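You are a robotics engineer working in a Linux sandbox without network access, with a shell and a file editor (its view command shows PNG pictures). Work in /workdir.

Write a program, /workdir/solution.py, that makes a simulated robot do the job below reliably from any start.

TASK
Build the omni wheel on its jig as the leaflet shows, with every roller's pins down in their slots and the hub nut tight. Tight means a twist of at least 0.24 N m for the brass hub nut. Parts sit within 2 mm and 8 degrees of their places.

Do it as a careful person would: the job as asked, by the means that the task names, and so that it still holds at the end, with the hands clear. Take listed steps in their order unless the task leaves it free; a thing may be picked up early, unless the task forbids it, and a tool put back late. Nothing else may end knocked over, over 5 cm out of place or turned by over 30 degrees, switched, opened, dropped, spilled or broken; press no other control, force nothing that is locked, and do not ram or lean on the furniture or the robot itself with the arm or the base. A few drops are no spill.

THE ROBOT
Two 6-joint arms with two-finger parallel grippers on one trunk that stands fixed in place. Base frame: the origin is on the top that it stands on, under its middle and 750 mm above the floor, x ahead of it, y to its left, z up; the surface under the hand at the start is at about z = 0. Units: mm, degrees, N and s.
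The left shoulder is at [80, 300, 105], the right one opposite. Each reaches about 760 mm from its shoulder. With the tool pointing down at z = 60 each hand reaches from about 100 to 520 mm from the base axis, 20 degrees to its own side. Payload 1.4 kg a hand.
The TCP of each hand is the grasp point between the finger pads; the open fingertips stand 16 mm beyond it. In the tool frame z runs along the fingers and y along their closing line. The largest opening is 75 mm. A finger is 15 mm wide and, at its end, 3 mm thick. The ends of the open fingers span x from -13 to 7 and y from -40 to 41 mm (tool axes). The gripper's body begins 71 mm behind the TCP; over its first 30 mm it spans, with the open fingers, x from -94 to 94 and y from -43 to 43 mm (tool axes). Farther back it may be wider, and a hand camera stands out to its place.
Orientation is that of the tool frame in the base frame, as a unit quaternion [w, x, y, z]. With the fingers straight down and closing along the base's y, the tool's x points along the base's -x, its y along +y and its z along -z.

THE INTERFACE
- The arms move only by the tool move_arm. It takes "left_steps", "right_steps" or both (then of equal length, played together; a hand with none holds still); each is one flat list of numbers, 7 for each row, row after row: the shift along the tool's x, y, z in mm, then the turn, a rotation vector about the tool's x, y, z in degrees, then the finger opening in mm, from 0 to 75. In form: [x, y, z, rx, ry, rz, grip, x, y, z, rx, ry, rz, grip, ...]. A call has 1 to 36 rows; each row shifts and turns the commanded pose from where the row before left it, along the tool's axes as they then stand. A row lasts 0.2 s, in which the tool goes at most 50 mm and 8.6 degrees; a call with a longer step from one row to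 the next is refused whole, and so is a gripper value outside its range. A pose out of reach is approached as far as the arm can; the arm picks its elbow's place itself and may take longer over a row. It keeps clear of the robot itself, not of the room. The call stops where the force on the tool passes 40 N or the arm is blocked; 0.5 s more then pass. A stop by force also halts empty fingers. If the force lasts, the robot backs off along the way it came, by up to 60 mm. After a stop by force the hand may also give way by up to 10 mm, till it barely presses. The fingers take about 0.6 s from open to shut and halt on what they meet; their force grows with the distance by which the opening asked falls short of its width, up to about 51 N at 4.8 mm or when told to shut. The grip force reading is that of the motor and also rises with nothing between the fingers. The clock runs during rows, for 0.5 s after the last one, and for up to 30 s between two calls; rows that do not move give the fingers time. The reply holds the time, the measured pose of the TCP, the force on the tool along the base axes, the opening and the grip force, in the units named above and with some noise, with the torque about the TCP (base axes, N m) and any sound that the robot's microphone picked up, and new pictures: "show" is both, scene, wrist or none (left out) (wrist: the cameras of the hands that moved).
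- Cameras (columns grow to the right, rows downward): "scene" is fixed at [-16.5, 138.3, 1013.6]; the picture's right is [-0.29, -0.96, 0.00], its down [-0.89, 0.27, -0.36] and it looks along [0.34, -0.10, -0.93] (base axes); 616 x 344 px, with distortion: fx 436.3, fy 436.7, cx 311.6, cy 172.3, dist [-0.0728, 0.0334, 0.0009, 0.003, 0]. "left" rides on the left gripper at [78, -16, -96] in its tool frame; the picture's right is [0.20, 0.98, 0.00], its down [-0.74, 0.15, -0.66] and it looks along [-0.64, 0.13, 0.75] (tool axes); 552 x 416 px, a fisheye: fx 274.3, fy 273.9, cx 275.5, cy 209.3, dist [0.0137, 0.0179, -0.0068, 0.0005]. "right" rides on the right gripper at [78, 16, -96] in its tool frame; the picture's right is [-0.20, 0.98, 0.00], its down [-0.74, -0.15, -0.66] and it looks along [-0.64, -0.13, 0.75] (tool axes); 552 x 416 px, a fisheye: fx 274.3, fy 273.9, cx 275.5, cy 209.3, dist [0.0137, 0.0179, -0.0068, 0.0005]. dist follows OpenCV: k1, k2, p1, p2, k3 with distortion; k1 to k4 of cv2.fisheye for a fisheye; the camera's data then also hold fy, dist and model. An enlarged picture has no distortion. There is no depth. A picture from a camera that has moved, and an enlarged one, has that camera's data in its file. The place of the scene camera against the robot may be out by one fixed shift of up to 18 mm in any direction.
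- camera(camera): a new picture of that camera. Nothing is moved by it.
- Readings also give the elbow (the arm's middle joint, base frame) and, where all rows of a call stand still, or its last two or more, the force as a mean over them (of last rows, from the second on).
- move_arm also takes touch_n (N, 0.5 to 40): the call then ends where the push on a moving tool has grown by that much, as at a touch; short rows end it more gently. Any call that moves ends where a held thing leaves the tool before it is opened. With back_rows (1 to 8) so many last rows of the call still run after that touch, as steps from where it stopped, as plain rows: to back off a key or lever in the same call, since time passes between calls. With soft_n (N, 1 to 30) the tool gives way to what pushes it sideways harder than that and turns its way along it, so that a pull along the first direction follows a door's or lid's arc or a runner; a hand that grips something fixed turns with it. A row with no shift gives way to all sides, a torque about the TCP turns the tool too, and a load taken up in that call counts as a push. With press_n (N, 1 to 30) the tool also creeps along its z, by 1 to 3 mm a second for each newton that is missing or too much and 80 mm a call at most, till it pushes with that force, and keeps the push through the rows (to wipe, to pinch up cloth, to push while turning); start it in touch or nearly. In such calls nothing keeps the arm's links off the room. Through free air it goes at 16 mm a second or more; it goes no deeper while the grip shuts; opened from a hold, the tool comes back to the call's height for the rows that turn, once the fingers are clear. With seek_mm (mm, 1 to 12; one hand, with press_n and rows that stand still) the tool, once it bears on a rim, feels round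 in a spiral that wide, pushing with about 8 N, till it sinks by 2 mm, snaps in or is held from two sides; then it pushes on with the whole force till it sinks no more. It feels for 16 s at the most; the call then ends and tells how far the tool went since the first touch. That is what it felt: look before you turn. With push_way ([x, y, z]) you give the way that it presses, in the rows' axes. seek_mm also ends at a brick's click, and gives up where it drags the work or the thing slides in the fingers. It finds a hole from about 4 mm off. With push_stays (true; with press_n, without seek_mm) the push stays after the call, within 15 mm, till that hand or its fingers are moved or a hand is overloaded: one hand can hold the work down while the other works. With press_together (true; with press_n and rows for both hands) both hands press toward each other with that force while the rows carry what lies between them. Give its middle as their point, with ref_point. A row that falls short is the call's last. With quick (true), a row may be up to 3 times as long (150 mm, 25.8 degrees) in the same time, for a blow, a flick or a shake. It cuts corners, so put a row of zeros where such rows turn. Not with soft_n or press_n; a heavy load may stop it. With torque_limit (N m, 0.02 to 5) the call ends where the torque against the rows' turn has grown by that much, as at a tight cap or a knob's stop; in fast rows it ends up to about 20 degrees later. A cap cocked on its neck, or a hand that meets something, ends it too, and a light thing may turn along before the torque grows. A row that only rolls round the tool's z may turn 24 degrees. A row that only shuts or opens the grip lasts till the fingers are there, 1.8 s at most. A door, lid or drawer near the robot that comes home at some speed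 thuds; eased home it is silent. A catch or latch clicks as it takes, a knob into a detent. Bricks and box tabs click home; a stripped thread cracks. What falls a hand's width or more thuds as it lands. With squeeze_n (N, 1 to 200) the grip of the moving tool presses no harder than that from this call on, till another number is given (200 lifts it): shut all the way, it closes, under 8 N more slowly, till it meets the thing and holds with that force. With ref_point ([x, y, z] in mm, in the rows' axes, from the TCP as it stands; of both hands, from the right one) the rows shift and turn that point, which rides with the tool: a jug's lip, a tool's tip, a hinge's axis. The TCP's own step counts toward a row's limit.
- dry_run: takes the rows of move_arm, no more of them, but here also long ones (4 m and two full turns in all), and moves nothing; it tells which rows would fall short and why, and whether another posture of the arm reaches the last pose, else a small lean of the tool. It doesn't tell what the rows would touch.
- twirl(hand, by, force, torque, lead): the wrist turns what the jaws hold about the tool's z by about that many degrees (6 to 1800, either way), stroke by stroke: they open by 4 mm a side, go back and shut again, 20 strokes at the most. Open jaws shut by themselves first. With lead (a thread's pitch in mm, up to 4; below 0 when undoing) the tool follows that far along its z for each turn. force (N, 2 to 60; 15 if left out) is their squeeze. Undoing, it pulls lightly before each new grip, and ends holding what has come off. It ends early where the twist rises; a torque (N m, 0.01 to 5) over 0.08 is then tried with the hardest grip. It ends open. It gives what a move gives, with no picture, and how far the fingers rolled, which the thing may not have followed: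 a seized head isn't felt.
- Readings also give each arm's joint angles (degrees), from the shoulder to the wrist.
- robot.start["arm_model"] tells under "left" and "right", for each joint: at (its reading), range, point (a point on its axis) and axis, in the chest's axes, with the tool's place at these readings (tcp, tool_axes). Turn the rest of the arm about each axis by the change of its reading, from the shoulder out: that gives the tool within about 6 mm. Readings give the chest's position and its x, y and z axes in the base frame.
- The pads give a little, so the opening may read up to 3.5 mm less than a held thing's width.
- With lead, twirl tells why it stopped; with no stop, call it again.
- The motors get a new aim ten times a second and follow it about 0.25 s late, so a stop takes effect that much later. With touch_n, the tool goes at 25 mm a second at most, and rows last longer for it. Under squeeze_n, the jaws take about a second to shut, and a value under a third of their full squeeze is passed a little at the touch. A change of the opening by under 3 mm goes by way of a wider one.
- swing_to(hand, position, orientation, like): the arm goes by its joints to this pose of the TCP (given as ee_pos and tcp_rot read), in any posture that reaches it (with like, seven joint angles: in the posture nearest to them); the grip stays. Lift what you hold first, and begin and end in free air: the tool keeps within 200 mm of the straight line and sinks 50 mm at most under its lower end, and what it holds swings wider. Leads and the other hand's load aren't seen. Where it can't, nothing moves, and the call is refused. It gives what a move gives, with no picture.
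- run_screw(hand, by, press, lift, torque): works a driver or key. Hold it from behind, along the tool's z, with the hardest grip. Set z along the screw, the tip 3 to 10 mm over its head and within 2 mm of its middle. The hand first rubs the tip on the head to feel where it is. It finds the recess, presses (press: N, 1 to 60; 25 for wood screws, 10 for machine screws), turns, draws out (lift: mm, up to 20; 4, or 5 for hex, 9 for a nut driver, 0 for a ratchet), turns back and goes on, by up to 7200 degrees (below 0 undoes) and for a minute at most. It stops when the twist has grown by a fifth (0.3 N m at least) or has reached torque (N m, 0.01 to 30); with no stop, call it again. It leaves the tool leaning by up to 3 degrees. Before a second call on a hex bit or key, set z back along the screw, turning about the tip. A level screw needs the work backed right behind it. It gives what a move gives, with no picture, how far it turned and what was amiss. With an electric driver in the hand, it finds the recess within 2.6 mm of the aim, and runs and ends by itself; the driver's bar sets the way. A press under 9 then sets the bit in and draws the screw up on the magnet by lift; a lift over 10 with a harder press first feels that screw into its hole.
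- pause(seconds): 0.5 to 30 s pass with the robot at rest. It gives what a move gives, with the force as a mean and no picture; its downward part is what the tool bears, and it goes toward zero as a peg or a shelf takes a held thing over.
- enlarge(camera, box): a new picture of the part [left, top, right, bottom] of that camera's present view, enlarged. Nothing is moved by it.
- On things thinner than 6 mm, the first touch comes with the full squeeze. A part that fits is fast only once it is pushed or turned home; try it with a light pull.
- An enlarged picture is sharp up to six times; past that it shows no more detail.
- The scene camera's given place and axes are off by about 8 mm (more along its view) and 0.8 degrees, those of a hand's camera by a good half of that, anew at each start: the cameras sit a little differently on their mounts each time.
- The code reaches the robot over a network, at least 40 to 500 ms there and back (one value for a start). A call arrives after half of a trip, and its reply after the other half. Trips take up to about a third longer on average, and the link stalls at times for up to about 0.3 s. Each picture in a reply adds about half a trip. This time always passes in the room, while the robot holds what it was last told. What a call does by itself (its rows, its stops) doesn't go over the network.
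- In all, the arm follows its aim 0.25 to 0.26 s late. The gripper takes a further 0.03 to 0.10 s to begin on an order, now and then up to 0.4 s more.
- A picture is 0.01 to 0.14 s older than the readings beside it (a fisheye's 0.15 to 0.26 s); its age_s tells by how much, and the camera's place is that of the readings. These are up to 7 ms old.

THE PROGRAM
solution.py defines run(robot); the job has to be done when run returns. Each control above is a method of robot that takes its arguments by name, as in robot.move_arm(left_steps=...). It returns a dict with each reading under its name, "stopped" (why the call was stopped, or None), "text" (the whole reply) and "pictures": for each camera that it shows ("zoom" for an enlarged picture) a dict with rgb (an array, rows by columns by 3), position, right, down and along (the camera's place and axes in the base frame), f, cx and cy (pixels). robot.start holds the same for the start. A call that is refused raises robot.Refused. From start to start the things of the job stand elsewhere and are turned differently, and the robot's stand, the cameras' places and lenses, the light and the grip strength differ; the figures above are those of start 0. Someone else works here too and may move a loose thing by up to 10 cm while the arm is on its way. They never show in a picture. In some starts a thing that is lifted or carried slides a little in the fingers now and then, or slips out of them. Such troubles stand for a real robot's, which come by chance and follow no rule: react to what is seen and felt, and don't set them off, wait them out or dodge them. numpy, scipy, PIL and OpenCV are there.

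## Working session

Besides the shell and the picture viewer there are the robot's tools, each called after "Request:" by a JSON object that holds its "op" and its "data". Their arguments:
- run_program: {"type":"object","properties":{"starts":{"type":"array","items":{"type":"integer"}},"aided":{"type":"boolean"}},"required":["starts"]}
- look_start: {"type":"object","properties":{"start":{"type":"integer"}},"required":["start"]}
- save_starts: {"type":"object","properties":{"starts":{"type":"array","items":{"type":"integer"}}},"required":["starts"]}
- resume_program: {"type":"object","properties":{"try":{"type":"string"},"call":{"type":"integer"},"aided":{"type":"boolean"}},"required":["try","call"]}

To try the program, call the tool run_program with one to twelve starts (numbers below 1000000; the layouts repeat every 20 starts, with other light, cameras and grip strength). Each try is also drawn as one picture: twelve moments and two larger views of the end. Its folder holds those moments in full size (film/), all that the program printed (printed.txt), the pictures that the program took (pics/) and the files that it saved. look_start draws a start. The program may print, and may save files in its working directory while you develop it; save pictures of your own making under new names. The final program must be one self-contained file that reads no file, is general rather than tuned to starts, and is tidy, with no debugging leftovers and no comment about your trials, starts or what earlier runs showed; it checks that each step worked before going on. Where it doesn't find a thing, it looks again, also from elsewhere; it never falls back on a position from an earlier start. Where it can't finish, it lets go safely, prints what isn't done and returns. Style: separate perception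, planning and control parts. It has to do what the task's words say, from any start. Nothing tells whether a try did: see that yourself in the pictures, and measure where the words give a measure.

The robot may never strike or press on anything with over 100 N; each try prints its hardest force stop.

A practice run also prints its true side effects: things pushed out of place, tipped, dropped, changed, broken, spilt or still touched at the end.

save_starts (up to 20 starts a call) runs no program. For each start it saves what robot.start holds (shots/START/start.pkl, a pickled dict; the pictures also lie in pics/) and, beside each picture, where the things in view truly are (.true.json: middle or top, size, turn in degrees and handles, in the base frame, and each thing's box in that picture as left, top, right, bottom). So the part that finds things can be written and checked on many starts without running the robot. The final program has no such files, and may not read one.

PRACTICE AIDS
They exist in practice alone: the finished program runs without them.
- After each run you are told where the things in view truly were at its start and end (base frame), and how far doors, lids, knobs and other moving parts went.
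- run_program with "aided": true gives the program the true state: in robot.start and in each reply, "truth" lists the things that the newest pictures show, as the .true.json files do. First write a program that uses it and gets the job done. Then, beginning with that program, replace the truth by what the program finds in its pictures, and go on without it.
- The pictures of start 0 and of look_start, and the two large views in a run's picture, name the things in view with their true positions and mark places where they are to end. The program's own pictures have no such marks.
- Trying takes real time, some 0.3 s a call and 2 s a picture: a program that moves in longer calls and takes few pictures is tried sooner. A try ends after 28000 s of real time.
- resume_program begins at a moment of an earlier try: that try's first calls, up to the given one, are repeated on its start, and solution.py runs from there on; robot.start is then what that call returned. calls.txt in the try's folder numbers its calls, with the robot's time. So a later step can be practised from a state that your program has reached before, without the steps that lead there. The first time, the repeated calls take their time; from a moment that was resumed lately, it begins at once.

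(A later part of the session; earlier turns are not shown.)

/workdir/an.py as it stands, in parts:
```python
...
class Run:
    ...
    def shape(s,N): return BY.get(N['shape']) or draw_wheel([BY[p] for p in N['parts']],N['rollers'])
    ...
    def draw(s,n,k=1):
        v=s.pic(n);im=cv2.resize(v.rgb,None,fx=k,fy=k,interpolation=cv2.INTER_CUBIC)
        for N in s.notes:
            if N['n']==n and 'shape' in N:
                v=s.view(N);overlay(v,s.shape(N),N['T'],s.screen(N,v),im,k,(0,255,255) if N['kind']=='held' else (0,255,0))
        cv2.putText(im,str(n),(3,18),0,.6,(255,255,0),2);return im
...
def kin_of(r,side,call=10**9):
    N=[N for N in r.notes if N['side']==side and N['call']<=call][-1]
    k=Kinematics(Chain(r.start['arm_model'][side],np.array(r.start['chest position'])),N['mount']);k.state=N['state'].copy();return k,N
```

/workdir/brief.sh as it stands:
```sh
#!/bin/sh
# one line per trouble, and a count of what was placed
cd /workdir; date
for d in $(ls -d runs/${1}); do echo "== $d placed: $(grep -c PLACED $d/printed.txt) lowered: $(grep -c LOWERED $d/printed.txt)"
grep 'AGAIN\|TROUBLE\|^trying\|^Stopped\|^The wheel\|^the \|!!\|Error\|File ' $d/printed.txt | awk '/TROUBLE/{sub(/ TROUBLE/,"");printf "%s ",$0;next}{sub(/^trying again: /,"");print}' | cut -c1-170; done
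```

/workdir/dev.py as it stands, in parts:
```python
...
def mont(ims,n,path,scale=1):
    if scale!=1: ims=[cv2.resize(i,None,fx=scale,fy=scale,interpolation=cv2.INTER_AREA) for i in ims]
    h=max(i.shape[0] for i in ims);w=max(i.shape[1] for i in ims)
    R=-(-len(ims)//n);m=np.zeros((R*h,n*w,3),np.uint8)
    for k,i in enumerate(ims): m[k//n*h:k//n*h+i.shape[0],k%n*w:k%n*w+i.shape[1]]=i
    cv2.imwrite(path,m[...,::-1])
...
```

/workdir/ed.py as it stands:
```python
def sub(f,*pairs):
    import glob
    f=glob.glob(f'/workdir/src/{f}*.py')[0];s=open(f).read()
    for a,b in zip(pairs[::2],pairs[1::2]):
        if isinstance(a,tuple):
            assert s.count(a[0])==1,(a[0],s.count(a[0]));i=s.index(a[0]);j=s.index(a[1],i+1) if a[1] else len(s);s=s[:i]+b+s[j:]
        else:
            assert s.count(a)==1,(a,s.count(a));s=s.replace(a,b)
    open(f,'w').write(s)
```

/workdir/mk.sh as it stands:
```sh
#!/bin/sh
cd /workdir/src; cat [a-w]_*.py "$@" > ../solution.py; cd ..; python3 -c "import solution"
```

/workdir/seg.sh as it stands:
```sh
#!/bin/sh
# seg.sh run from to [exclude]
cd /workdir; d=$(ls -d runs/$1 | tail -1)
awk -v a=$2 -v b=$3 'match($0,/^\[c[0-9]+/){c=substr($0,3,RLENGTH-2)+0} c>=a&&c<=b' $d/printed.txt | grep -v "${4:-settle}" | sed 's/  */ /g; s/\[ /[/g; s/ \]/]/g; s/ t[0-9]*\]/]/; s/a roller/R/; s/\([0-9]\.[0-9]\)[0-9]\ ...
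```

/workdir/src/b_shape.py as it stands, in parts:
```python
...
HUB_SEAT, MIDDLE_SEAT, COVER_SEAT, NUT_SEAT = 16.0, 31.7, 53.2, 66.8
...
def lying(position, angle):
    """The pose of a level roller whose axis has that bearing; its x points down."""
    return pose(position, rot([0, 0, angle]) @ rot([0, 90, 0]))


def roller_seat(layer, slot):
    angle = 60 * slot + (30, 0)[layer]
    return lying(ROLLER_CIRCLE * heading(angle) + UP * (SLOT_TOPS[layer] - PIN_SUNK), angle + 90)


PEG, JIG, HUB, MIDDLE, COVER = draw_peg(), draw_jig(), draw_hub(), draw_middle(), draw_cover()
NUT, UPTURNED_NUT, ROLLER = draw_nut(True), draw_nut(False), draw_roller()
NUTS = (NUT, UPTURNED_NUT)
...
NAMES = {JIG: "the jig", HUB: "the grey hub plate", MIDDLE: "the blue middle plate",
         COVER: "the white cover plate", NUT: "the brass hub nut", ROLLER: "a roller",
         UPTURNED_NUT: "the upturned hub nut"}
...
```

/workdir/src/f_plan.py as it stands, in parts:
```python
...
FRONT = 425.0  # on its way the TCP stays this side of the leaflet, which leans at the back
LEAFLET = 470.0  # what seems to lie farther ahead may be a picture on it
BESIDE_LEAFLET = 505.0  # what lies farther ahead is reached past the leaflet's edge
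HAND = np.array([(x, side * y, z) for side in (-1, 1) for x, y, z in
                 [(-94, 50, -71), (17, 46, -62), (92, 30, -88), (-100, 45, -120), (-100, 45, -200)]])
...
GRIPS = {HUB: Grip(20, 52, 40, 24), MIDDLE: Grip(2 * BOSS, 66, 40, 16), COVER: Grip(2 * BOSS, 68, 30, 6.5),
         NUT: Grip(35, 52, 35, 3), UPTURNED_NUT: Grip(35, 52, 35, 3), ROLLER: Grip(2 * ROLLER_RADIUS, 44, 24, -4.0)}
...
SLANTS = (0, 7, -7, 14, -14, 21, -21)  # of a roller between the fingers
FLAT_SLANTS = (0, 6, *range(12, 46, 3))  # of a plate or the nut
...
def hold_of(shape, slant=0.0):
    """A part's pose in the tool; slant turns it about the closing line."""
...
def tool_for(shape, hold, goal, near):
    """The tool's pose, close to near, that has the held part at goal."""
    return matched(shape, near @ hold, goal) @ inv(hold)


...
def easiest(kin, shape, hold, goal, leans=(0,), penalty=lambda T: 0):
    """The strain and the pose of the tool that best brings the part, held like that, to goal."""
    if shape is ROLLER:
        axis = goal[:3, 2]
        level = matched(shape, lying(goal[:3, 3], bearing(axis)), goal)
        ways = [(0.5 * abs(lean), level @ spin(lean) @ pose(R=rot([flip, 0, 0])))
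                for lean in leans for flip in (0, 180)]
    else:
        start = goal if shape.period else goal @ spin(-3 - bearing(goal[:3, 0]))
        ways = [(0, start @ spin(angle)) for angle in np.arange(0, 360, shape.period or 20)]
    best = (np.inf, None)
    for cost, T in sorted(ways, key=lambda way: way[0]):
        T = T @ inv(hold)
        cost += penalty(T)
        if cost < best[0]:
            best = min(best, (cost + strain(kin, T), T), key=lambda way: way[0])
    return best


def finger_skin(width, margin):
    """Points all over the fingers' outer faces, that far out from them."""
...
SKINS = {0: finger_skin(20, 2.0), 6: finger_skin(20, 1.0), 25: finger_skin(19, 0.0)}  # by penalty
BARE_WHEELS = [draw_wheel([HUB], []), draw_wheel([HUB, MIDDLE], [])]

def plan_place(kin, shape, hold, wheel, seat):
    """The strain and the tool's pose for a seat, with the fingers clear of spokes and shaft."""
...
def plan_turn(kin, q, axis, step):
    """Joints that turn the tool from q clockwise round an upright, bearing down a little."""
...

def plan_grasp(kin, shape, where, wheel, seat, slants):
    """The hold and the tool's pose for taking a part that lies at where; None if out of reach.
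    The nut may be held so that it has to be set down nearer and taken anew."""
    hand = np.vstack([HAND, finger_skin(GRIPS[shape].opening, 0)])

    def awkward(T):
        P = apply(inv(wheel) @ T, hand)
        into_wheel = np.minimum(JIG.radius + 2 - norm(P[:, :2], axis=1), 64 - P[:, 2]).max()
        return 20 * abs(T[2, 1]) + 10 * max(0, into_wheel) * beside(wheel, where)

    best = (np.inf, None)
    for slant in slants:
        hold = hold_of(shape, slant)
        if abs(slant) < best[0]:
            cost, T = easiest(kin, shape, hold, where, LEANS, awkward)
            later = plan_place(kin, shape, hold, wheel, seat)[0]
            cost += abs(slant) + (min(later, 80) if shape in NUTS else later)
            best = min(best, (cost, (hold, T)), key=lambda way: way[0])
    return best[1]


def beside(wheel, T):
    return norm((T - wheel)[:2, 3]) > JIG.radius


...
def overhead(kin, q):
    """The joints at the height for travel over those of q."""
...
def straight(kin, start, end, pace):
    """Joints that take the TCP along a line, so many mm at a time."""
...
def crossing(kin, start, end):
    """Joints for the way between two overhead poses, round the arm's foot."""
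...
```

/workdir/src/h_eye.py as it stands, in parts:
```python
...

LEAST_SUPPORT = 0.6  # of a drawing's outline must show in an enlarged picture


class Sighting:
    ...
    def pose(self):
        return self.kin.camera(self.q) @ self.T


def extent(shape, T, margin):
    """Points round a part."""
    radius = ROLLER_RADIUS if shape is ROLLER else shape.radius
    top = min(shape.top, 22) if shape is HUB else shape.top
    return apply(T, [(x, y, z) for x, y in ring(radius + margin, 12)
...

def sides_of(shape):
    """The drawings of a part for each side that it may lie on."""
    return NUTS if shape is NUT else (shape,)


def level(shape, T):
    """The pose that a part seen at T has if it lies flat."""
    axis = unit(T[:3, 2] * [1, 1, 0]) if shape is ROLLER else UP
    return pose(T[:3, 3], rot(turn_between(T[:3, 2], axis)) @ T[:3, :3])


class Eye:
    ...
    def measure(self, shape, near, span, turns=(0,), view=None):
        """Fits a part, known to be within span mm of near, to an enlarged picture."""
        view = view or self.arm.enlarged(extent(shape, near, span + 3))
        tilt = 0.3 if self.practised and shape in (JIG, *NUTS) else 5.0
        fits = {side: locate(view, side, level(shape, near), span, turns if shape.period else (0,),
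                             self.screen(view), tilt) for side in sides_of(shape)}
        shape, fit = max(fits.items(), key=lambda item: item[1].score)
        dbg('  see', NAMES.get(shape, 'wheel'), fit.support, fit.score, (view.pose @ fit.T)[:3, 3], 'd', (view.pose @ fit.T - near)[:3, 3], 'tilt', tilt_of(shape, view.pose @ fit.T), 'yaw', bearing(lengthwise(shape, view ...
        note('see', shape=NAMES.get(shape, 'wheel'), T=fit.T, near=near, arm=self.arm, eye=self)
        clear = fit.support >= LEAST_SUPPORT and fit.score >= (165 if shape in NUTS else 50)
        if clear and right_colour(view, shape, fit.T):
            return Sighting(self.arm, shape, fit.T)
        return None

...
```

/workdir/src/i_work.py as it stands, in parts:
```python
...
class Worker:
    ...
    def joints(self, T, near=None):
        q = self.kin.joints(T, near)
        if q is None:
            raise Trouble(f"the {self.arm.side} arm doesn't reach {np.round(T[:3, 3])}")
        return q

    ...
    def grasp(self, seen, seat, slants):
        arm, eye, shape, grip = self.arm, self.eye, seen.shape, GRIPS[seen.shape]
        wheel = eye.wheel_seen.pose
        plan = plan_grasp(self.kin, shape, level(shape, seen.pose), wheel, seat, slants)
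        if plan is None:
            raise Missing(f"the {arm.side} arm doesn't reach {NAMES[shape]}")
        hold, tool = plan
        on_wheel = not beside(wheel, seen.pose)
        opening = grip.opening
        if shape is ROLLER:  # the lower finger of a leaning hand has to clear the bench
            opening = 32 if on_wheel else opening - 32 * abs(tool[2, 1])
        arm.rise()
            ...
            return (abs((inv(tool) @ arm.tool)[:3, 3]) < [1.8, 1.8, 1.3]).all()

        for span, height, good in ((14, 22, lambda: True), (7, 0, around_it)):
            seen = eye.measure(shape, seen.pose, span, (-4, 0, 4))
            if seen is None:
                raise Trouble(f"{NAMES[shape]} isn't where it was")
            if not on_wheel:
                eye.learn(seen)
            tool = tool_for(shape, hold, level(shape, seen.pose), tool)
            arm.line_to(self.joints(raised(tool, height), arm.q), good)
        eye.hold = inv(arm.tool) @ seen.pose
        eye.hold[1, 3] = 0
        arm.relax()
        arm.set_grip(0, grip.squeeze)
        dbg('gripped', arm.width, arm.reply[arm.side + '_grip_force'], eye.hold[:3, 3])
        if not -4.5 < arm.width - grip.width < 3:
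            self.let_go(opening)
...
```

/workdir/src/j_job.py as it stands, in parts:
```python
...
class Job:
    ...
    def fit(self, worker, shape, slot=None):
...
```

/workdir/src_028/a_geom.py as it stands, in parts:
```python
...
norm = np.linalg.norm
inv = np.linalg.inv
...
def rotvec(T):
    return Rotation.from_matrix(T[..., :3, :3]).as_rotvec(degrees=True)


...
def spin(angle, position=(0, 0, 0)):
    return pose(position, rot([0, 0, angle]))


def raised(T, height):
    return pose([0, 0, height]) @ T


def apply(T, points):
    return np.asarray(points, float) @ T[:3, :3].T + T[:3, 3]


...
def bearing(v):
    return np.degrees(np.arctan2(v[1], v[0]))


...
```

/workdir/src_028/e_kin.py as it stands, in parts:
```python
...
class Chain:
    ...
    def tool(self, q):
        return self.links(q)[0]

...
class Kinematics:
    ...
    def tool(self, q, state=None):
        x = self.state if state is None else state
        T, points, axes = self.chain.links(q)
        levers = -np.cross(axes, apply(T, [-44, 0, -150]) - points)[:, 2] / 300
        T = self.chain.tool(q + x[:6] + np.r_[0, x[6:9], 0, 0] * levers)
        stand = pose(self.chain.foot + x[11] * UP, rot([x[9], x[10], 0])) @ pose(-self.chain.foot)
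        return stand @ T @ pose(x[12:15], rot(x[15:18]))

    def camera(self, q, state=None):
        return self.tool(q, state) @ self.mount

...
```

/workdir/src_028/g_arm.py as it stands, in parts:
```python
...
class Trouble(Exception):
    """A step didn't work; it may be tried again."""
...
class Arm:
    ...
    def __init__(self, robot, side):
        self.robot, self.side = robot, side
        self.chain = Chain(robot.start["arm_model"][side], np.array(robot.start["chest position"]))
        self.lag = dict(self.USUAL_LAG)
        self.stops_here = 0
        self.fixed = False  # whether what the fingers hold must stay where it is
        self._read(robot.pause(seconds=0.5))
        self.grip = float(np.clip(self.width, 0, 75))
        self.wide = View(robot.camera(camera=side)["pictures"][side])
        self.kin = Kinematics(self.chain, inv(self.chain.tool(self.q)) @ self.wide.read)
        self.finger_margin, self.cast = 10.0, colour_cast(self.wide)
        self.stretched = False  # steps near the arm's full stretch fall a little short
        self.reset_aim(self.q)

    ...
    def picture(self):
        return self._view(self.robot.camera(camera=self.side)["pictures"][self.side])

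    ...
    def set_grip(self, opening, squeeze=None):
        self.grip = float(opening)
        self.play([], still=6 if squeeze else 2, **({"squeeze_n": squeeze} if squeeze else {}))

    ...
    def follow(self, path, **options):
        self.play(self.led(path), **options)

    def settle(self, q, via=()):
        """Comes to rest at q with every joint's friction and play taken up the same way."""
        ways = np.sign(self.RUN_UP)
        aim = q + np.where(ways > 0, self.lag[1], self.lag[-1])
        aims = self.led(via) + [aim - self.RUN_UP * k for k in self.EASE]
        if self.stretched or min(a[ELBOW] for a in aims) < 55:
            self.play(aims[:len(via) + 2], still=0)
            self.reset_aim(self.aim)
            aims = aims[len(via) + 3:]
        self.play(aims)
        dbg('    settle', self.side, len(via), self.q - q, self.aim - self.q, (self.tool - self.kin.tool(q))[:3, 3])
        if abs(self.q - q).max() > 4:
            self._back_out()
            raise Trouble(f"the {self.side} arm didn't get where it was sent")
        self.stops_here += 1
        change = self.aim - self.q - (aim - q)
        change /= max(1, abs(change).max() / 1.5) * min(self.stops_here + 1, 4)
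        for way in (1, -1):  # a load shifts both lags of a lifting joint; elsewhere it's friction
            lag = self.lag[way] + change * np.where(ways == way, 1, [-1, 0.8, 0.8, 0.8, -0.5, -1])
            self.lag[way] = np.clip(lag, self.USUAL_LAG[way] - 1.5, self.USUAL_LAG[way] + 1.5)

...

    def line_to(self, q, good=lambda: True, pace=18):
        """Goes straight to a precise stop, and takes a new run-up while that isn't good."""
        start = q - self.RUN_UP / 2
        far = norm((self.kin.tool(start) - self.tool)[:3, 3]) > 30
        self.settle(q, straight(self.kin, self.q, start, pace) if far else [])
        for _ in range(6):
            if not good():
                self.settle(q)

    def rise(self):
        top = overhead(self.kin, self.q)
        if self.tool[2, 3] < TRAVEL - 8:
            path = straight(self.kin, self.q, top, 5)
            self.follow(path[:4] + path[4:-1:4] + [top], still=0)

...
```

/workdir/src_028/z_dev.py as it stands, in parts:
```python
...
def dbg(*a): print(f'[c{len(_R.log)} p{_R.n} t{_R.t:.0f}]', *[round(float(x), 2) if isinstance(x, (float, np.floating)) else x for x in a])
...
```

View /workdir/v/a.png

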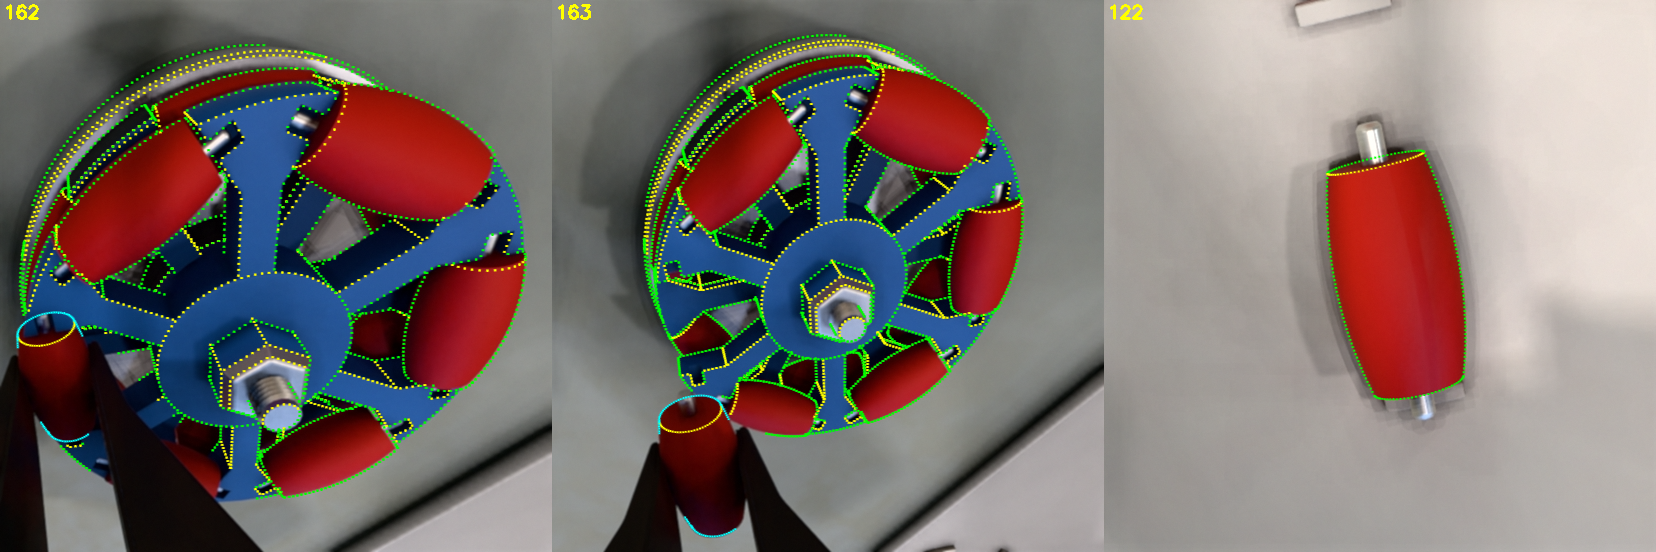

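```bash
cd /workdir && grep -H 'settle [a-z]* 0 .* \(1[0-9]\|[7-9]\)\.[0-9 ]*\]$' runs/028*/printed.txt runs/031*/printed.txt | grep -v t39 | sed 's/  */ /g' | cut -c5-60,130-175; ./seg.sh '031*t28' 183 215 'settle\|see wheel\|held' | cut -c1-130;  ./seg.sh '031*t28' 345 395 'settle\|held' | cut -c1-130; grep -h PLACED runs/031_start28/printed.txt | sed 's/  */ /g' | cut -c1-80
```

```text
/028_start10/printed.txt:[c500 p114 t981] settle left 0  [ 4.38 1.96 17. ]
/028_start10/printed.txt:[c503 p114 t986] settle left 0 ] [ 2.73 -0.48 15.61]
/028_start10/printed.txt:[c506 p114 t990] settle left 0 [ 3.29 0.68 15.51]
[c185 p60] LOWERED R 5.2 [0.3 1.0 -0. -5.2 -1.5 0.0] [-0.2, -2.1, 0.4]
[c189 p61] LOWERED R 4.8 [0.3 -0.0 -0. -4.8 2.5 -0.3] [0.6, 0.5, 1.1]
[c193 p62] LOWERED R 4.5 [0.3 1.1 -0. -4.5 -2.4 0.1] [0.2, -8.2, -1.3]
[c197 p63] LOWERED R 4.3 [0.1 -2.3 -0. -4.3 3. -0.4] [0.0, 1.5, 2.0]
[c201 p64] LOWERED R 4.2 [0.3 1.2 -0. -4.2 -2.1 0.1] [0.0, -7.5, -1.3]
[c201 p64] AGAIN R doesn't go in
[c210 p66] line up [-0.3 0.0 -0.0] 20.6 elbow 53.39
[c212 p67] LOWERED R 1.9 [0.4 0.6 -0. -1.9 -0.3 0.4] [0.9, -5.6, -0.1]
[c345 p103] see the blue middle plate 0.9 1188.3 [309.9 488.8 4.2] d [0.4 1.1 -0.6] tilt 0.2 yaw 40.83
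[c347 p104] see the blue middle plate 0.9 1039.2 [309.9 488.6 3.8] d [0.0 -0.2 0.1] tilt 0.1 yaw 40.84
[c350 p104] gripped 47.0 35.8 [-1.6 0. 30.1]
[c355 p105] see wheel 0.7 382.0 [156.3 150.4 0.6] d [0.9 -0.3 0.4] tilt 0.7 yaw 38.22
[c357 p106] see wheel 0.7 351.5 [156.1 149.3 0.1] d [0.0 -0.8 -0.2] tilt 0.7 yaw 38.47
[c357 p106] line up [-0.1 0.5 -0.3] 48.8 elbow 122.94
[c359 p107] see wheel 0.8 197.2 [155.1 150.7 0.7] d [-0.5 1.4 0.6] tilt 1.1 yaw 38.2
[c359 p107] LOWERED the blue middle plate 22.7 [-0.4 -3.5 0. 1.1 0.2 22.7] [0.3, 0.7, 1.6]
[c360 p107] down? 4.3 [2.2, -3.0, 8.1]
[c366 p108] see the blue middle plate 0.9 1063.5 [155.8 150.1 35.7] d [1.2 -0.2 3.3] tilt 1.2 yaw 38.03
[c366 p108] PLACED the blue middle plate [0.8 -0.9 3.3] 0.68
[c366 p108] TROUBLE
trying again: the blue middle plate isn't home
[c368 p109] see the blue middle plate 0.9 1054.7 [155.6 149.9 35.8] d [1. -0.4 3.4] tilt 1.1 yaw 38.16
[c368 p109] PLACED the blue middle plate [0.5 -0.9 3.4] 0.69
[c370 p110] see the blue middle plate 0.9 1060.5 [156. 149.9 35.7] d [0.3 -0.0 -0.1] tilt 1.4 yaw 38.08
[c372 p111] see the blue middle plate 0.9 923.3 [155.7 150.1 35.6] d [-0.2 0.2 -0.0] tilt 1.3 yaw 38.11
[c375 p111] gripped 46.7 36.0 [-1.9 0. 30.1]
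[c379 p112] see wheel 0.7 359.6 [155.7 150.1 0.1] d [0.5 -0.5 -0.5] tilt 0.2 yaw 38.16
[c381 p113] see wheel 0.6 364.3 [155.7 148.9 0.0] d [0.1 -1.0 -0.0] tilt 0.7 yaw 38.0
[c381 p113] line up [-0.4 1.2 0.0] 50.3 elbow 123.59
[c384 p114] see wheel 0.6 379.6 [155.6 149.5 -0.0] d [-0.1 0.5 -0.1] tilt 0.4 yaw 37.61
[c384 p114] line up [0.3 0.2 0.0] 49.9 elbow 123.91
[c386 p115] see wheel 0.8 226.2 [155.1 149.9 -0.0] d [-0.5 0.3 0.0] tilt 0.4 yaw 37.95
[c386 p115] LOWERED the blue middle plate 24.4 [0.1 -1.7 0. 0.7 0.6 24.4] [-0.3, 0.6, 1.4]
[c387 p115] down? 0.9 [2.2, -1.5, 5.0]
[c393 p116] see the blue middle plate 0.9 1102.6 [155.7 149.9 32.4] d [0.7 0.2 0.7] tilt 0.5 yaw 37.97
[c393 p116] PLACED the blue middle plate [0.7 -0.2 0.7] 0.91
[c67 p28 t176] PLACED the grey hub plate [ 0.07 -0.86 0.72] 0.54
[c122 p43 t318] PLACED a roller [0.32 0.01 0.31] 0.62
[c152 p51 t390] PLACED a roller [ 0.67 -0.11 0.11] 0.88
[c220 p69 t548] PLACED a roller [-0.32 -0.16 0.82] 0.53
[c258 p79 t660] PLACED a roller [ 0.24 -0.28 0.54] 0.41
[c297 p88 t756] PLACED a roller [ 0.1 0.33 -0.44] 1.25
[c334 p99 t846] PLACED a roller [ 0.32 0.14 -0.32] 1.26
[c366 p108 t966] PLACED the blue middle plate [ 0.85 -0.97 3.35] 0.68
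[c368 p109 t971] PLACED the blue middle plate [ 0.57 -0.99 3.41] 0.69
[c393 p116 t1052] PLACED the blue middle plate [ 0.73 -0.23 0.72] 0.91
[c440 p130 t1199] PLACED a roller [-0.36 -0.2 -0.93] 0.48
[c476 p139 t1296] PLACED a roller [ 1.17 -0.31 -0.14] 8.47
[c481 p140 t1311] PLACED a roller [-1.19 1.44 0.12] 1.85
[c518 p151 t1404] PLACED a roller [-0.53 -0.46 1.4 ] 0.56
[c547 p159 t1490] PLACED a roller [-0.72 -0.54 1.32] 0.57
[c576 p167 t1572] PLACED a roller [ 3.93 -1.07 6.38] 5.28
[c581 p168 t1586] PLACED a roller [-1.29 -0.87 -1.01] 0.31
[c621 p181 t1696] PLACED a roller [-0.28 0.33 -0.79] 0.89
[c655 p190 t1813] PLACED the white cover plate [0.26 0.38 0.89] 1.18
[c829 p206 t2369] PLACED the brass hub nut [ 0.1 0.02 -0.31] 0.49
```

```bash
cd /workdir && ./seg.sh '028*t10' 492 530 'see wheel\|held' | cut -c1-130; python3 - <<'E'
from an import *
r=Run('028*t10')
for i in range(497,510):
    n,a,c=r.log[i]
    if n=='move_arm' and i%3==1: print(i+1,c['left_wrist_force'],c['left_joint angles'])
mont([r.draw(113),r.draw(114)],2,'v/a.png',.7)
E
```

```text
[c494 p114] settle left 0 [-0.0 -0.5 -0.0 -0.1 -0.2 -0.0] [0.5 1.8 0.3 -0.6 1.1 0.8] [0.9 -1.2 5.1]
[c497 p114] settle left 0 [0.1 -0.0 -0.4 0.0 0.5 0.1] [0.3 1.4 0.7 -0.8 0.4 0.6] [0.9 -0.8 3.0]
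[c500 p114] settle left 0 [0.0 -1.3 -0.5 0.5 1.9 -0.5] [0.3 2.7 1.0 -1.3 -1.0 1.3] [4.3 1.9 17.]
[c503 p114] settle left 0 [0.3 -1.3 -0.2 0.0 1.9 -0.3] [0.0 3.0 0.7 -0.9 -1.4 1.2] [2.7 -0.4 15.6]
[c506 p114] settle left 0 [0.1 -1.2 -0.4 0.3 1.7 -0.1] [0.2 3.2 1.0 -1.1 -1.6 1.0] [3.2 0.6 15.5]
[c509 p114] settle left 0 [-0.1 -0.2 0.0 -0.1 -0.4 -0.0] [0.4 2.4 0.6 -0.8 0.2 1.0] [0.0 -0.6 1.3]
[c511 p114] gripped 18.5 21.0 [0.5 0. 12.4]
[c517 p114] settle left 9 [-0.1 0.4 1.0 -0.6 -1.0 0.1] [0.4 1.8 -0.4 -0.2 0.9 0.8] [-1.4 -1.4 -9.3]
[c521 p115] settle left 0 [0.0 0.6 -0.4 0.1 -0.3 0.3] [0.3 1.4 0.5 -0.7 0.7 0.5] [-0.0 -1.5 -3.3]
[c522 p116] line up [-1.6 -0.0 0.1] 14.0 elbow 58.69
[c523 p116] settle left 0 [-0.0 0.3 -0.4 0.2 -0.1 -0.1] [0.4 1.5 0.6 -0.8 0.6 0.9] [0.6 -0.3 -0.5]
[c524 p117] line up [-0.2 -0.1 -0.1] 16.5 elbow 58.96
[c526 p118] LOWERED R 0.3 [-0.2 -0.2 0. -0.3 0.6 0.9] [-0.5, 0.8, 4.3]
[c530 p119] see R 0.9 117.8 [464.9 39.5 51.5] d [0.0 0.2 2.1] tilt 0.5 yaw 72.3
[c530 p119] PLACED R [0.2 0.1 0.1] 0.47
500 [0.1, -0.7, 6.8] [52.6, 57.0, 0.0, 42.6, 57.9, 105.6, -40.3]
503 [-1.6, 2.3, 5.4] [52.9, 57.0, 0.0, 43.0, 57.4, 105.6, -40.1]
506 [-3.7, 5.7, 6.2] [52.7, 57.1, 0.0, 42.8, 57.7, 105.4, -39.9]
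509 [0.4, 0.3, 4.4] [52.5, 58.1, 0.0, 43.3, 57.3, 103.2, -39.8]
```

View /workdir/v/a.png

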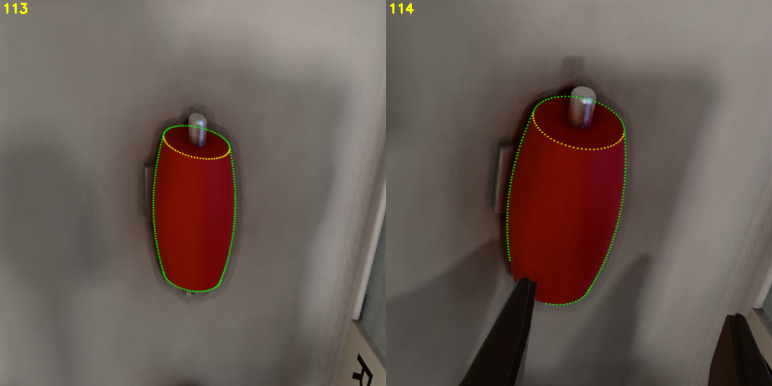

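```bash
cd /workdir && python3 - <<'E'
from ed import sub
sub('g_',('    def line_to','    def rise'),'''    def line_to(self, q, good=lambda: True):
        """Goes straight to a precise stop, and takes a new run-up while that isn't good."""
        start, goal = q - self.RUN_UP / 2, self.kin.tool(q)
        far = norm((self.kin.tool(start) - self.tool)[:3, 3]) > 30
        lag, borne = dict(self.lag), 0
        for count in range(7):
            self.settle(q, straight(self.kin, self.q, start, 18) if far and not count else [])
            borne = borne + 1 if self.tool[2, 3] > goal[2, 3] + 9 else 0
            if borne == 2:
                self.lag = lag
                self.blocked.append(goal)
                raise Trouble(f"something is in the way of the {self.side} hand")
            if good() and not borne:
                return

''',
'''        self.stops_here = 0
        self.fixed''','''        self.stops_here = 0
        self.blocked = []  # poses of the tool that something stood in the way of
        self.fixed''',
'''        if abs(self.q - q).max() > 4:
''','''        if abs(self.q - q).max() > 4:
            self.blocked.append(self.kin.tool(q))
''')
sub('f_',('def plan_grasp','    best = (np.inf, None)\n    for slant'),'''def crowding(T, shape, where, wheel, blocked):
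    """How near the open hand at T comes to the wheel, a tray's label or what blocked it before."""
    fingers, cost = apply(T, OPEN_FINGERS[shape]), 0.0
    if beside(wheel, where):
        P = apply(inv(wheel), np.vstack([apply(T, HAND), fingers]))
        depths = np.minimum(JIG.radius + 2 - norm(P[:, :2], axis=1), NUT_SEAT - P[:, 2])
        cost += 10 * max(0, depths.max())
    foremost = fingers[fingers[:, 2] < LABEL_TOP, 0].max(initial=0)
    cost += 3 * max(0, foremost - max(FRONT, where[0, 3] + shape.radius + 6))
    return cost + sum(max(0, 60 - 1.3 * norm(rotvec(inv(B) @ T)))
                      for B in blocked if norm((B - T)[:2, 3]) < 30)


def plan_grasp(kin, shape, where, wheel, seat, slants, blocked):
    """The hold and the tool's pose for taking a part that lies at where; None if out of reach.
    The nut may be held so that it has to be set down nearer and taken anew."""
    def awkward(T):
        return 20 * abs(T[2, 1]) + crowding(T, shape, where, wheel, blocked)

''',
'BARE_WHEELS =','OPEN_FINGERS = {shape: finger_skin(grip.opening, 0) for shape, grip in GRIPS.items()}\nBARE_WHEELS =',
'LEAFLET = 470.0','LABEL_TOP = 43.0  # a label stands on the far rim of each tray\nLEAFLET = 470.0')
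sub('i_','level(shape, seen.pose), wheel, seat, slants)','seen.resting, wheel, seat, slants, arm.blocked)',
'tool_for(shape, hold, level(shape, seen.pose), tool)','tool_for(shape, hold, seen.resting, tool)')
sub('h_e','''        return self.kin.camera(self.q) @ self.T
''','''        return self.kin.camera(self.q) @ self.T

    @property
    def resting(self):
        """Its pose, with a flat part taken as level; a roller may lie with one end raised."""
        return self.pose if self.shape is ROLLER else level(self.shape, self.pose)
''',
'''        clear = fit.support >= LEAST_SUPPORT and fit.score >= (165 if shape in NUTS else 50)
        if clear and right''','''        if convincing(shape, fit) and right''',
'LEAST_SUPPORT = 0.6  # of a drawing\'s outline must show in an enlarged picture\n\n','',
'def sides_of','''def convincing(shape, fit):
    """Whether an enlarged picture bears a fit out; on the full wheel many edges lie in the dark."""
    return (fit.support >= (0.5 if fit.score > 600 else 0.6)
            and fit.score >= (165 if shape in NUTS else 50))


def sides_of''')
E
./mk.sh z_dev.py; cat > t14.py <<'E'
from an import *
import time
r=Run('031*t39');k,N=kin_of(r,'left');W=N['wheel'];seat=pose([0,0,NUT_SEAT])
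for p in ([431,389,4],[450,330,4],[400,400,4],[424,158,0],[440,60,0],[612,436,0],[676,415,0]):
    B=[]
    for i in range(3):
        t=time.time();hold,T=plan_grasp(k,NUT,pose(p),W,seat,FLAT_SLANTS,B);B.append(T)
        f=apply(T,OPEN_FINGERS[NUT])
        print(p,'slant',round(np.degrees(np.arcsin(-hold[0,2]))),'yaw',round(bearing(-T[:3,0])),'ahead',round(f[f[:,2]<43,0].max()-p[0]),round(time.time()-t,1),end=' | ')
    print()
k,N=kin_of(r,'right');W=N['wheel']
for a in (0,90):
  for p in ([453,-175,14],[391,-175,14]):
    out=[]
    for s in range(6):
        hold,T=plan_grasp(k,ROLLER,lying(p,a),W,roller_seat(1,s),SLANTS,[]);out.append((T[:2,2]*57).round().tolist())
    print(a,p,out)
E
python3 t14.py
```

```text
[431, 389, 4] slant 12 yaw -10 ahead 24 0.4 | [431, 389, 4] slant 0 yaw 90 ahead 36 0.9 | [431, 389, 4] slant 0 yaw -90 ahead 36 1.0 | 
[450, 330, 4] slant 6 yaw 0 ahead 23 0.7 | [450, 330, 4] slant 0 yaw 90 ahead 36 1.1 | [450, 330, 4] slant 0 yaw -90 ahead 36 1.4 | 
[400, 400, 4] slant 6 yaw 0 ahead 23 0.3 | [400, 400, 4] slant 0 yaw 90 ahead 36 1.1 | [400, 400, 4] slant 0 yaw -90 ahead 36 1.1 | 
[424, 158, 0] slant 6 yaw 0 ahead 25 0.5 | [424, 158, 0] slant 0 yaw 90 ahead 38 1.0 | [424, 158, 0] slant 0 yaw -110 ahead 41 1.1 | 
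[440, 60, 0] slant 12 yaw 0 ahead 20 0.7 | [440, 60, 0] slant 18 yaw -10 ahead 22 2.0 | [440, 60, 0] slant 15 yaw 10 ahead 24 2.2 | 
[612, 436, 0] slant 30 yaw 0 ahead 10 3.3 | [612, 436, 0] slant 30 yaw -10 ahead 15 3.7 | [612, 436, 0] slant 30 yaw 30 ahead 25 4.1 | 
[676, 415, 0] slant 42 yaw 0 ahead 9 3.3 | [676, 415, 0] slant 42 yaw -10 ahead 14 3.8 | [676, 415, 0] slant 42 yaw 30 ahead 22 5.4 | 
0 [453, -175, 14] [[7.0, 0.0], [20.0, 0.0], [7.0, 0.0], [0.0, 0.0], [7.0, 0.0], [20.0, 0.0]]
0 [391, -175, 14] [[0.0, 0.0], [20.0, 0.0], [7.0, 0.0], [0.0, 0.0], [7.0, 0.0], [20.0, 0.0]]
90 [453, -175, 14] [[8.0, -0.0], [7.0, 20.0], [8.0, 7.0], [8.0, -0.0], [8.0, 7.0], [7.0, 20.0]]
90 [391, -175, 14] [[0.0, 0.0], [0.0, 20.0], [0.0, 7.0], [0.0, 0.0], [0.0, 7.0], [0.0, 20.0]]
```

```bash
cd /workdir && python3 - <<'E'
from ed import sub
sub('f_','cost += 3 * max(0, foremost - max(FRONT, where[0, 3] + shape.radius + 6))','cost += 6 * max(0, foremost - max(FRONT, where[0, 3] + shape.radius + 3))')
E
cat > t14.py <<'E'
from an import *
r=Run('031*t39');k,N=kin_of(r,'left');seat=pose([0,0,NUT_SEAT])
for p in ([160,109],[168,156],[181,69],[233,100],[292,58],[360,71],[359,46],[436,47],[420,20]):
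    W=spin(10,[*p,0]);o=[]
    for s in (0,12,18):
        T=plan_place(k,NUT,hold_of(NUT,s),W,seat)[1];q=k.joints(raised(T,8));o.append((s,6*len(plan_turn(k,q,W[:3,3],6))))
    print(p,o)
E
python3 t14.py
cat > src/x11.py <<'E'
# dev: few rollers; lets parts fall on the way, to try the recovery
Job.TRIES=5
_fit=Job.fit;_put=Worker.put_in;_armed=[False];_rng=[None]
def _f(s,w,shape,slot=None):
    if slot and (slot[1]%3 or slot[0]): return
    if _rng[0] is None: _rng[0]=np.random.default_rng(int(abs(sum(s.robot.start['left_ee_pos']))*10))
    _armed[0]=True
    _fit(s,w,shape,slot)
def _p(w,seat):
    if _armed[0]:
        _armed[0]=False;arm=w.arm
        tool=plan_place(w.kin,w.eye.held,w.eye.hold,w.eye.wheel_seen.pose,seat)[1]
        path=crossing(w.kin,arm.q,overhead(w.kin,w.joints(tool)));n=int(_rng[0].uniform(0,.8)*len(path))
        arm.follow(path[:n+1]);arm.set_grip(75);dbg('!! DROPPED',NAMES[w.eye.held],arm.tool[:3,3]);arm.set_grip(0);arm.picture()
        raise Trouble('dropped')
    _put(w,seat)
Job.fit=_f;Worker.put_in=_p
E
./mk.sh x11.py z_dev.py
```

```text
[160, 109] [(0, 114), (12, 108), (18, 102)]
[168, 156] [(0, 156), (12, 144), (18, 48)]
[181, 69] [(0, 114), (12, 108), (18, 102)]
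[233, 100] [(0, 108), (12, 102), (18, 96)]
[292, 58] [(0, 114), (12, 108), (18, 108)]
[360, 71] [(0, 108), (12, 102), (18, 96)]
[359, 46] [(0, 150), (12, 102), (18, 102)]
[436, 47] [(0, 18), (12, 120), (18, 90)]
[420, 20] [(0, 18), (12, 84), (18, 84)]
```

Request:
{"op": "run_program", "data": {"starts": [39,5,13,11], "aided": true}}

```text
start 39: the program ran to its end; ended at 1329 s after 596 calls; force stops 0; side effects: none; picture: runs/032_start39/film.png
truly, at the start (base frame, mm): steel wheel jig middle [360.0, 71.0, 13.0], turned -73.0 degrees; grey hub plate middle [229.0, 320.0, 34.0], turned -104.0 degrees; blue middle plate middle [310.0, 436.0, 15.0], turned -90.0 degrees; white cover plate middle [368.0, 291.0, 11.0], turned -114.0 degrees; red roller middle [267.0, -93.0, 14.0], turned -180.0 degrees; red roller middle [267.0, -175.0, 14.0], turned 180.0 degrees; red roller middle [267.0, -257.0, 14.0], turned -180.0 degrees; red roller middle [329.0, -93.0, 14.0], turned -180.0 degrees; red roller middle [329.0, -175.0, 14.0], turned -180.0 degrees; red roller middle [329.0, -257.0, 14.0], turned -180.0 degrees; red roller middle [391.0, -93.0, 14.0], turned -180.0 degrees; red roller middle [391.0, -175.0, 14.0], turned -180.0 degrees; red roller middle [391.0, -257.0, 14.0], turned -180.0 degrees; red roller middle [453.0, -93.0, 14.0], turned -180.0 degrees; red roller middle [453.0, -175.0, 14.0], turned -180.0 degrees; red roller middle [453.0, -257.0, 14.0], turned -180.0 degrees
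truly, at the end (base frame, mm): steel wheel jig middle [360.0, 71.0, 13.0], turned -73.0 degrees; grey hub plate middle [360.0, 71.0, 46.0], turned 166.0 degrees; blue middle plate middle [360.0, 71.0, 43.0], turned 166.0 degrees; white cover plate middle [360.0, 71.0, 61.0], turned -133.0 degrees; red roller middle [272.0, -131.0, 14.0], turned 14.0 degrees; red roller middle [267.0, -175.0, 14.0], turned -175.0 degrees; red roller middle [267.0, -257.0, 14.0], turned 176.0 degrees; red roller middle [411.0, -16.0, 10.0], turned -136.0 degrees; red roller middle [329.0, -175.0, 14.0], turned -174.0 degrees; red roller middle [347.0, 23.0, 29.0], turned -133.0 degrees; red roller middle [390.0, -92.0, 14.0], turned -178.0 degrees; red roller middle [391.0, -175.0, 14.0], turned 180.0 degrees; red roller middle [354.0, -172.0, 14.0], turned -162.0 degrees; red roller middle [453.0, -93.0, 14.0], turned 172.0 degrees; red roller middle [453.0, -175.0, 14.0], turned 174.0 degrees; red roller middle [372.0, 120.0, 29.0], turned 76.0 degrees

start 5: the program ran to its end; ended at 1334 s after 459 calls; force stops 0; side effects: none; picture: runs/032_start5/film.png
truly, at the start (base frame, mm): steel wheel jig middle [278.0, 130.0, 13.0], turned 165.0 degrees; grey hub plate middle [202.0, 360.0, 34.0], turned -92.0 degrees; blue middle plate middle [258.0, 491.0, 15.0], turned -78.0 degrees; white cover plate middle [344.0, 360.0, 11.0], turned -102.0 degrees; red roller middle [200.0, -42.0, 14.0], turned -176.0 degrees; red roller middle [205.0, -124.0, 14.0], turned -176.0 degrees; red roller middle [210.0, -206.0, 14.0], turned -176.0 degrees; red roller middle [262.0, -38.0, 14.0], turned -176.0 degrees; red roller middle [267.0, -120.0, 14.0],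 turned -176.0 degrees; red roller middle [272.0, -202.0, 14.0], turned -176.0 degrees; red roller middle [324.0, -35.0, 14.0], turned -176.0 degrees; red roller middle [329.0, -116.0, 14.0], turned -176.0 degrees; red roller middle [334.0, -198.0, 14.0], turned -176.0 degrees; red roller middle [386.0, -31.0, 14.0], turned -176.0 degrees; red roller middle [391.0, -113.0, 14.0], turned -176.0 degrees; red roller middle [396.0, -194.0, 14.0], turned -176.0 degrees
truly, at the end (base frame, mm): steel wheel jig middle [278.0, 130.0, 13.0], turned 165.0 degrees; grey hub plate middle [278.0, 130.0, 46.0], turned -77.0 degrees; blue middle plate middle [278.0, 130.0, 43.0], turned 163.0 degrees; white cover plate middle [278.0, 130.0, 60.0], turned -137.0 degrees; red roller middle [200.0, -42.0, 14.0], turned 50.0 degrees; red roller middle [205.0, -124.0, 14.0], turned 50.0 degrees; red roller middle [210.0, -206.0, 14.0], turned 49.0 degrees; red roller middle [262.0, -38.0, 14.0], turned 51.0 degrees; red roller middle [267.0, -120.0, 14.0], turned 50.0 degrees; red roller middle [272.0, -202.0, 14.0], turned 49.0 degrees; red roller middle [324.0, -35.0, 14.0], turned -43.0 degrees; red roller middle [329.0, -116.0, 14.0], turned -43.0 degrees; red roller middle [284.0, -23.0, 14.0], turned -1.0 degrees; red roller middle [386.0, -31.0, 14.0], turned -43.0 degrees; red roller middle [263.0, 82.0, 29.0], turned -9.0 degrees; red roller middle [293.0, 178.0, 29.0], turned 151.0 degrees

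start 13: the program ran to its end; ended at 1204 s after 472 calls; force stops 0; side effects: none; picture: runs/032_start13/film.png
truly, at the start (base frame, mm): steel wheel jig middle [230.0, 70.0, 13.0], turned 22.0 degrees; grey hub plate middle [253.0, 336.0, 34.0], turned -98.0 degrees; blue middle plate middle [323.0, 459.0, 15.0], turned -84.0 degrees; white cover plate middle [394.0, 320.0, 11.0], turned -108.0 degrees; red roller middle [267.0, -93.0, 14.0], turned -180.0 degrees; red roller middle [267.0, -175.0, 14.0], turned -180.0 degrees; red roller middle [267.0, -257.0, 14.0], turned 180.0 degrees; red roller middle [329.0, -93.0, 14.0], turned -180.0 degrees; red roller middle [329.0, -175.0, 14.0], turned -180.0 degrees; red roller middle [329.0, -257.0, 14.0], turned -180.0 degrees; red roller middle [391.0, -93.0, 14.0], turned -180.0 degrees; red roller middle [391.0, -175.0, 14.0], turned -180.0 degrees; red roller middle [391.0, -257.0, 14.0], turned -180.0 degrees; red roller middle [453.0, -93.0, 14.0], turned -180.0 degrees; red roller middle [453.0, -175.0, 14.0], turned -180.0 degrees; red roller middle [453.0, -257.0, 14.0], turned -180.0 degrees
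truly, at the end (base frame, mm): steel wheel jig middle [230.0, 70.0, 13.0], turned 22.0 degrees; grey hub plate middle [230.0, 70.0, 46.0], turned -156.0 degrees; blue middle plate middle [230.0, 70.0, 43.0], turned 144.0 degrees; white cover plate middle [313.0, 134.0, 27.0], turned -100.0 degrees; red roller middle [259.0, 111.0, 29.0], turned -162.0 degrees; red roller middle [267.0, -175.0, 14.0], turned 64.0 degrees; red roller middle [267.0, -257.0, 14.0], turned -89.0 degrees; red roller middle [329.0, -93.0, 14.0], turned -51.0 degrees; red roller middle [329.0, -175.0, 14.0], turned 69.0 degrees; red roller middle [201.0, 29.0, 29.0], turned -166.0 degrees; red roller middle [391.0, -93.0, 14.0], turned 55.0 degrees; red roller middle [391.0, -175.0, 14.0], turned -61.0 degrees; red roller middle [304.0, 0.0, 10.0], turned 62.0 degrees; red roller middle [453.0, -93.0, 14.0], turned 74.0 degrees; red roller middle [453.0, -175.0, 14.0], turned -65.0 degrees; red roller middle [412.0, -161.0, 14.0], turned 11.0 degrees

start 11: the program ran to its end; ended at 1407 s after 491 calls; force stops 0; side effects: none; picture: runs/032_start11/film.png
truly, at the start (base frame, mm): steel wheel jig middle [182.0, 123.0, 13.0], turned 36.0 degrees; grey hub plate middle [288.0, 309.0, 34.0], turned -90.0 degrees; blue middle plate middle [340.0, 441.0, 15.0], turned -76.0 degrees; white cover plate middle [430.0, 313.0, 11.0], turned -100.0 degrees; red roller middle [264.0, -67.0, 14.0], turned -179.0 degrees; red roller middle [265.0, -149.0, 14.0], turned -179.0 degrees; red roller middle [266.0, -231.0, 14.0], turned -179.0 degrees; red roller middle [326.0, -66.0, 14.0], turned -179.0 degrees; red roller middle [327.0, -148.0, 14.0], turned -179.0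 degrees; red roller middle [328.0, -230.0, 14.0], turned -179.0 degrees; red roller middle [388.0, -65.0, 14.0], turned -179.0 degrees; red roller middle [389.0, -147.0, 14.0], turned -179.0 degrees; red roller middle [390.0, -229.0, 14.0], turned -179.0 degrees; red roller middle [450.0, -64.0, 14.0], turned -179.0 degrees; red roller middle [451.0, -146.0, 14.0], turned -179.0 degrees; red roller middle [452.0, -228.0, 14.0], turned -179.0 degrees
truly, at the end (base frame, mm): steel wheel jig middle [182.0, 123.0, 13.0], turned 36.0 degrees; grey hub plate middle [182.0, 123.0, 46.0], turned -147.0 degrees; blue middle plate middle [182.0, 123.0, 43.0], turned -147.0 degrees; white cover plate middle [182.0, 123.0, 60.0], turned 93.0 degrees; red roller middle [264.0, -67.0, 14.0], turned -1.0 degrees; red roller middle [265.0, -149.0, 14.0], turned -1.0 degrees; red roller middle [159.0, 78.0, 29.0], turned -11.0 degrees; red roller middle [326.0, -66.0, 14.0], turned -2.0 degrees; red roller middle [327.0, -148.0, 14.0], turned -2.0 degrees; red roller middle [291.0, -51.0, 14.0], turned -143.0 degrees; red roller middle [388.0, -65.0, 14.0], turned 6.0 degrees; red roller middle [389.0, -147.0, 14.0], turned -3.0 degrees; red roller middle [205.0, 167.0, 29.0], turned 63.0 degrees; red roller middle [450.0, -64.0, 14.0], turned -5.0 degrees; red roller middle [451.0, -146.0, 14.0], turned 4.0 degrees; red roller middle [406.0, 38.0, 10.0], turned -95.0 degrees
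```

```bash
cd /workdir && ./brief.sh '032*' | grep -v 'dropped$'
```

```text
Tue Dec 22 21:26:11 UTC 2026
== runs/032_start11 placed: 6 lowered: 6
[c54 p23 t143] !! DROPPED the grey hub plate [265.74 275.33 134.67]
[c123 p48 t328] a roller isn't where it was
   !! 145 move_arm ['heard: thud']
[c145 p53 t388] !! DROPPED a roller [382.58   2.41 133.24]
   !! 203 move_arm ['heard: thud']
[c203 p69 t533] !! DROPPED a roller [286.11 -50.01 138.53]
[c260 p86 t681] !! DROPPED the blue middle plate [319.26 438.69 133.61]
   !! 305 move_arm ['heard: thud']
[c305 p101 t812] !! DROPPED the white cover plate [409.97 312.07 133.82]
[c359 p117 t972] !! DROPPED the brass hub nut [184.58 116.74 141.61]
The wheel is built and its nut is tight.
== runs/032_start13 placed: 6 lowered: 4
[c48 p20 t117] !! DROPPED the grey hub plate [279.97 248.42 132.59]
[c67 p31 t164] the grey hub plate isn't where it was
[c85 p41 t209] the grey hub plate isn't where it was
   !! 166 move_arm ['heard: thud']
[c166 p67 t408] !! DROPPED a roller [ 422.36 -170.53  134.27]
[c176 p70 t429] a roller isn't where it was
[c184 p72 t446] a roller isn't where it was
   !! 251 move_arm ['heard: thud']
[c251 p87 t600] !! DROPPED a roller [287.7  -38.35 132.32]
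[c306 p104 t729] !! DROPPED the blue middle plate [359.84 321.03 132.12]
[c319 p111 t766] the blue middle plate isn't where it was
[c364 p125 t888] !! DROPPED the white cover plate [302.25 127.86 133.64]
[c388 p137 t961] the left hand doesn't find the white cover plate
[c418 p147 t1040] the right hand doesn't find the white cover plate
[c441 p158 t1118] the left hand doesn't find the white cover plate
[c471 p168 t1198] the right hand doesn't find the white cover plate
Stopped: gave up on the white cover plate. Not done: the white cover plate, the brass hub nut, 10 of the rollers.
== runs/032_start39 placed: 5 lowered: 5
   !! 54 move_arm ['heard: thud']
[c54 p20 t122] !! DROPPED the grey hub plate [238.1  307.39 138.31]
[c119 p40 t251] a roller isn't where it was
[c146 p45 t302] !! DROPPED a roller [361.62  33.31 133.47]
[c175 p52 t351] something is in the way of the left hand
   !! 263 move_arm ['heard: thud']
[c263 p75 t547] !! DROPPED a roller [ 380.75 -122.14  135.85]
   !! 342 move_arm ['heard: thud']
[c342 p91 t700] !! DROPPED the blue middle plate [292.21 436.44 132.07]
   !! 397 move_arm ['heard: thud']
[c397 p106 t825] !! DROPPED the white cover plate [351.31 293.07 133.78]
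[c461 p122 t968] !! DROPPED the brass hub nut [372.17 110.81 125.74]
[c496 p137 t1050] the left hand doesn't find the brass hub nut
[c530 p151 t1140] the right hand doesn't find the brass hub nut
[c561 p164 t1226] the left hand doesn't find the brass hub nut
[c595 p178 t1322] the right hand doesn't find the brass hub nut
Stopped: gave up on the brass hub nut. Not done: the brass hub nut, 10 of the rollers.
== runs/032_start5 placed: 6 lowered: 5
   !! 48 move_arm ['heard: thud']
[c48 p20 t136] !! DROPPED the grey hub plate [243.59 299.92 142.21]
   !! 126 move_arm ['heard: thud']
[c126 p46 t355] !! DROPPED a roller [ 404.68 -196.24  134.15]
[c204 p62 t539] !! DROPPED a roller [308.51 -42.38 132.38]
   !! 260 move_arm ['heard: thud']
[c260 p78 t693] !! DROPPED the blue middle plate [315.53 368.79 133.82]
   !! 307 move_arm ['heard: thud']
[c307 p94 t834] !! DROPPED the white cover plate [331.49 312.58 133.64]
[c352 p109 t964] !! DROPPED the brass hub nut [260.9  129.33 134.64]
The wheel is built and its nut is tight.
```

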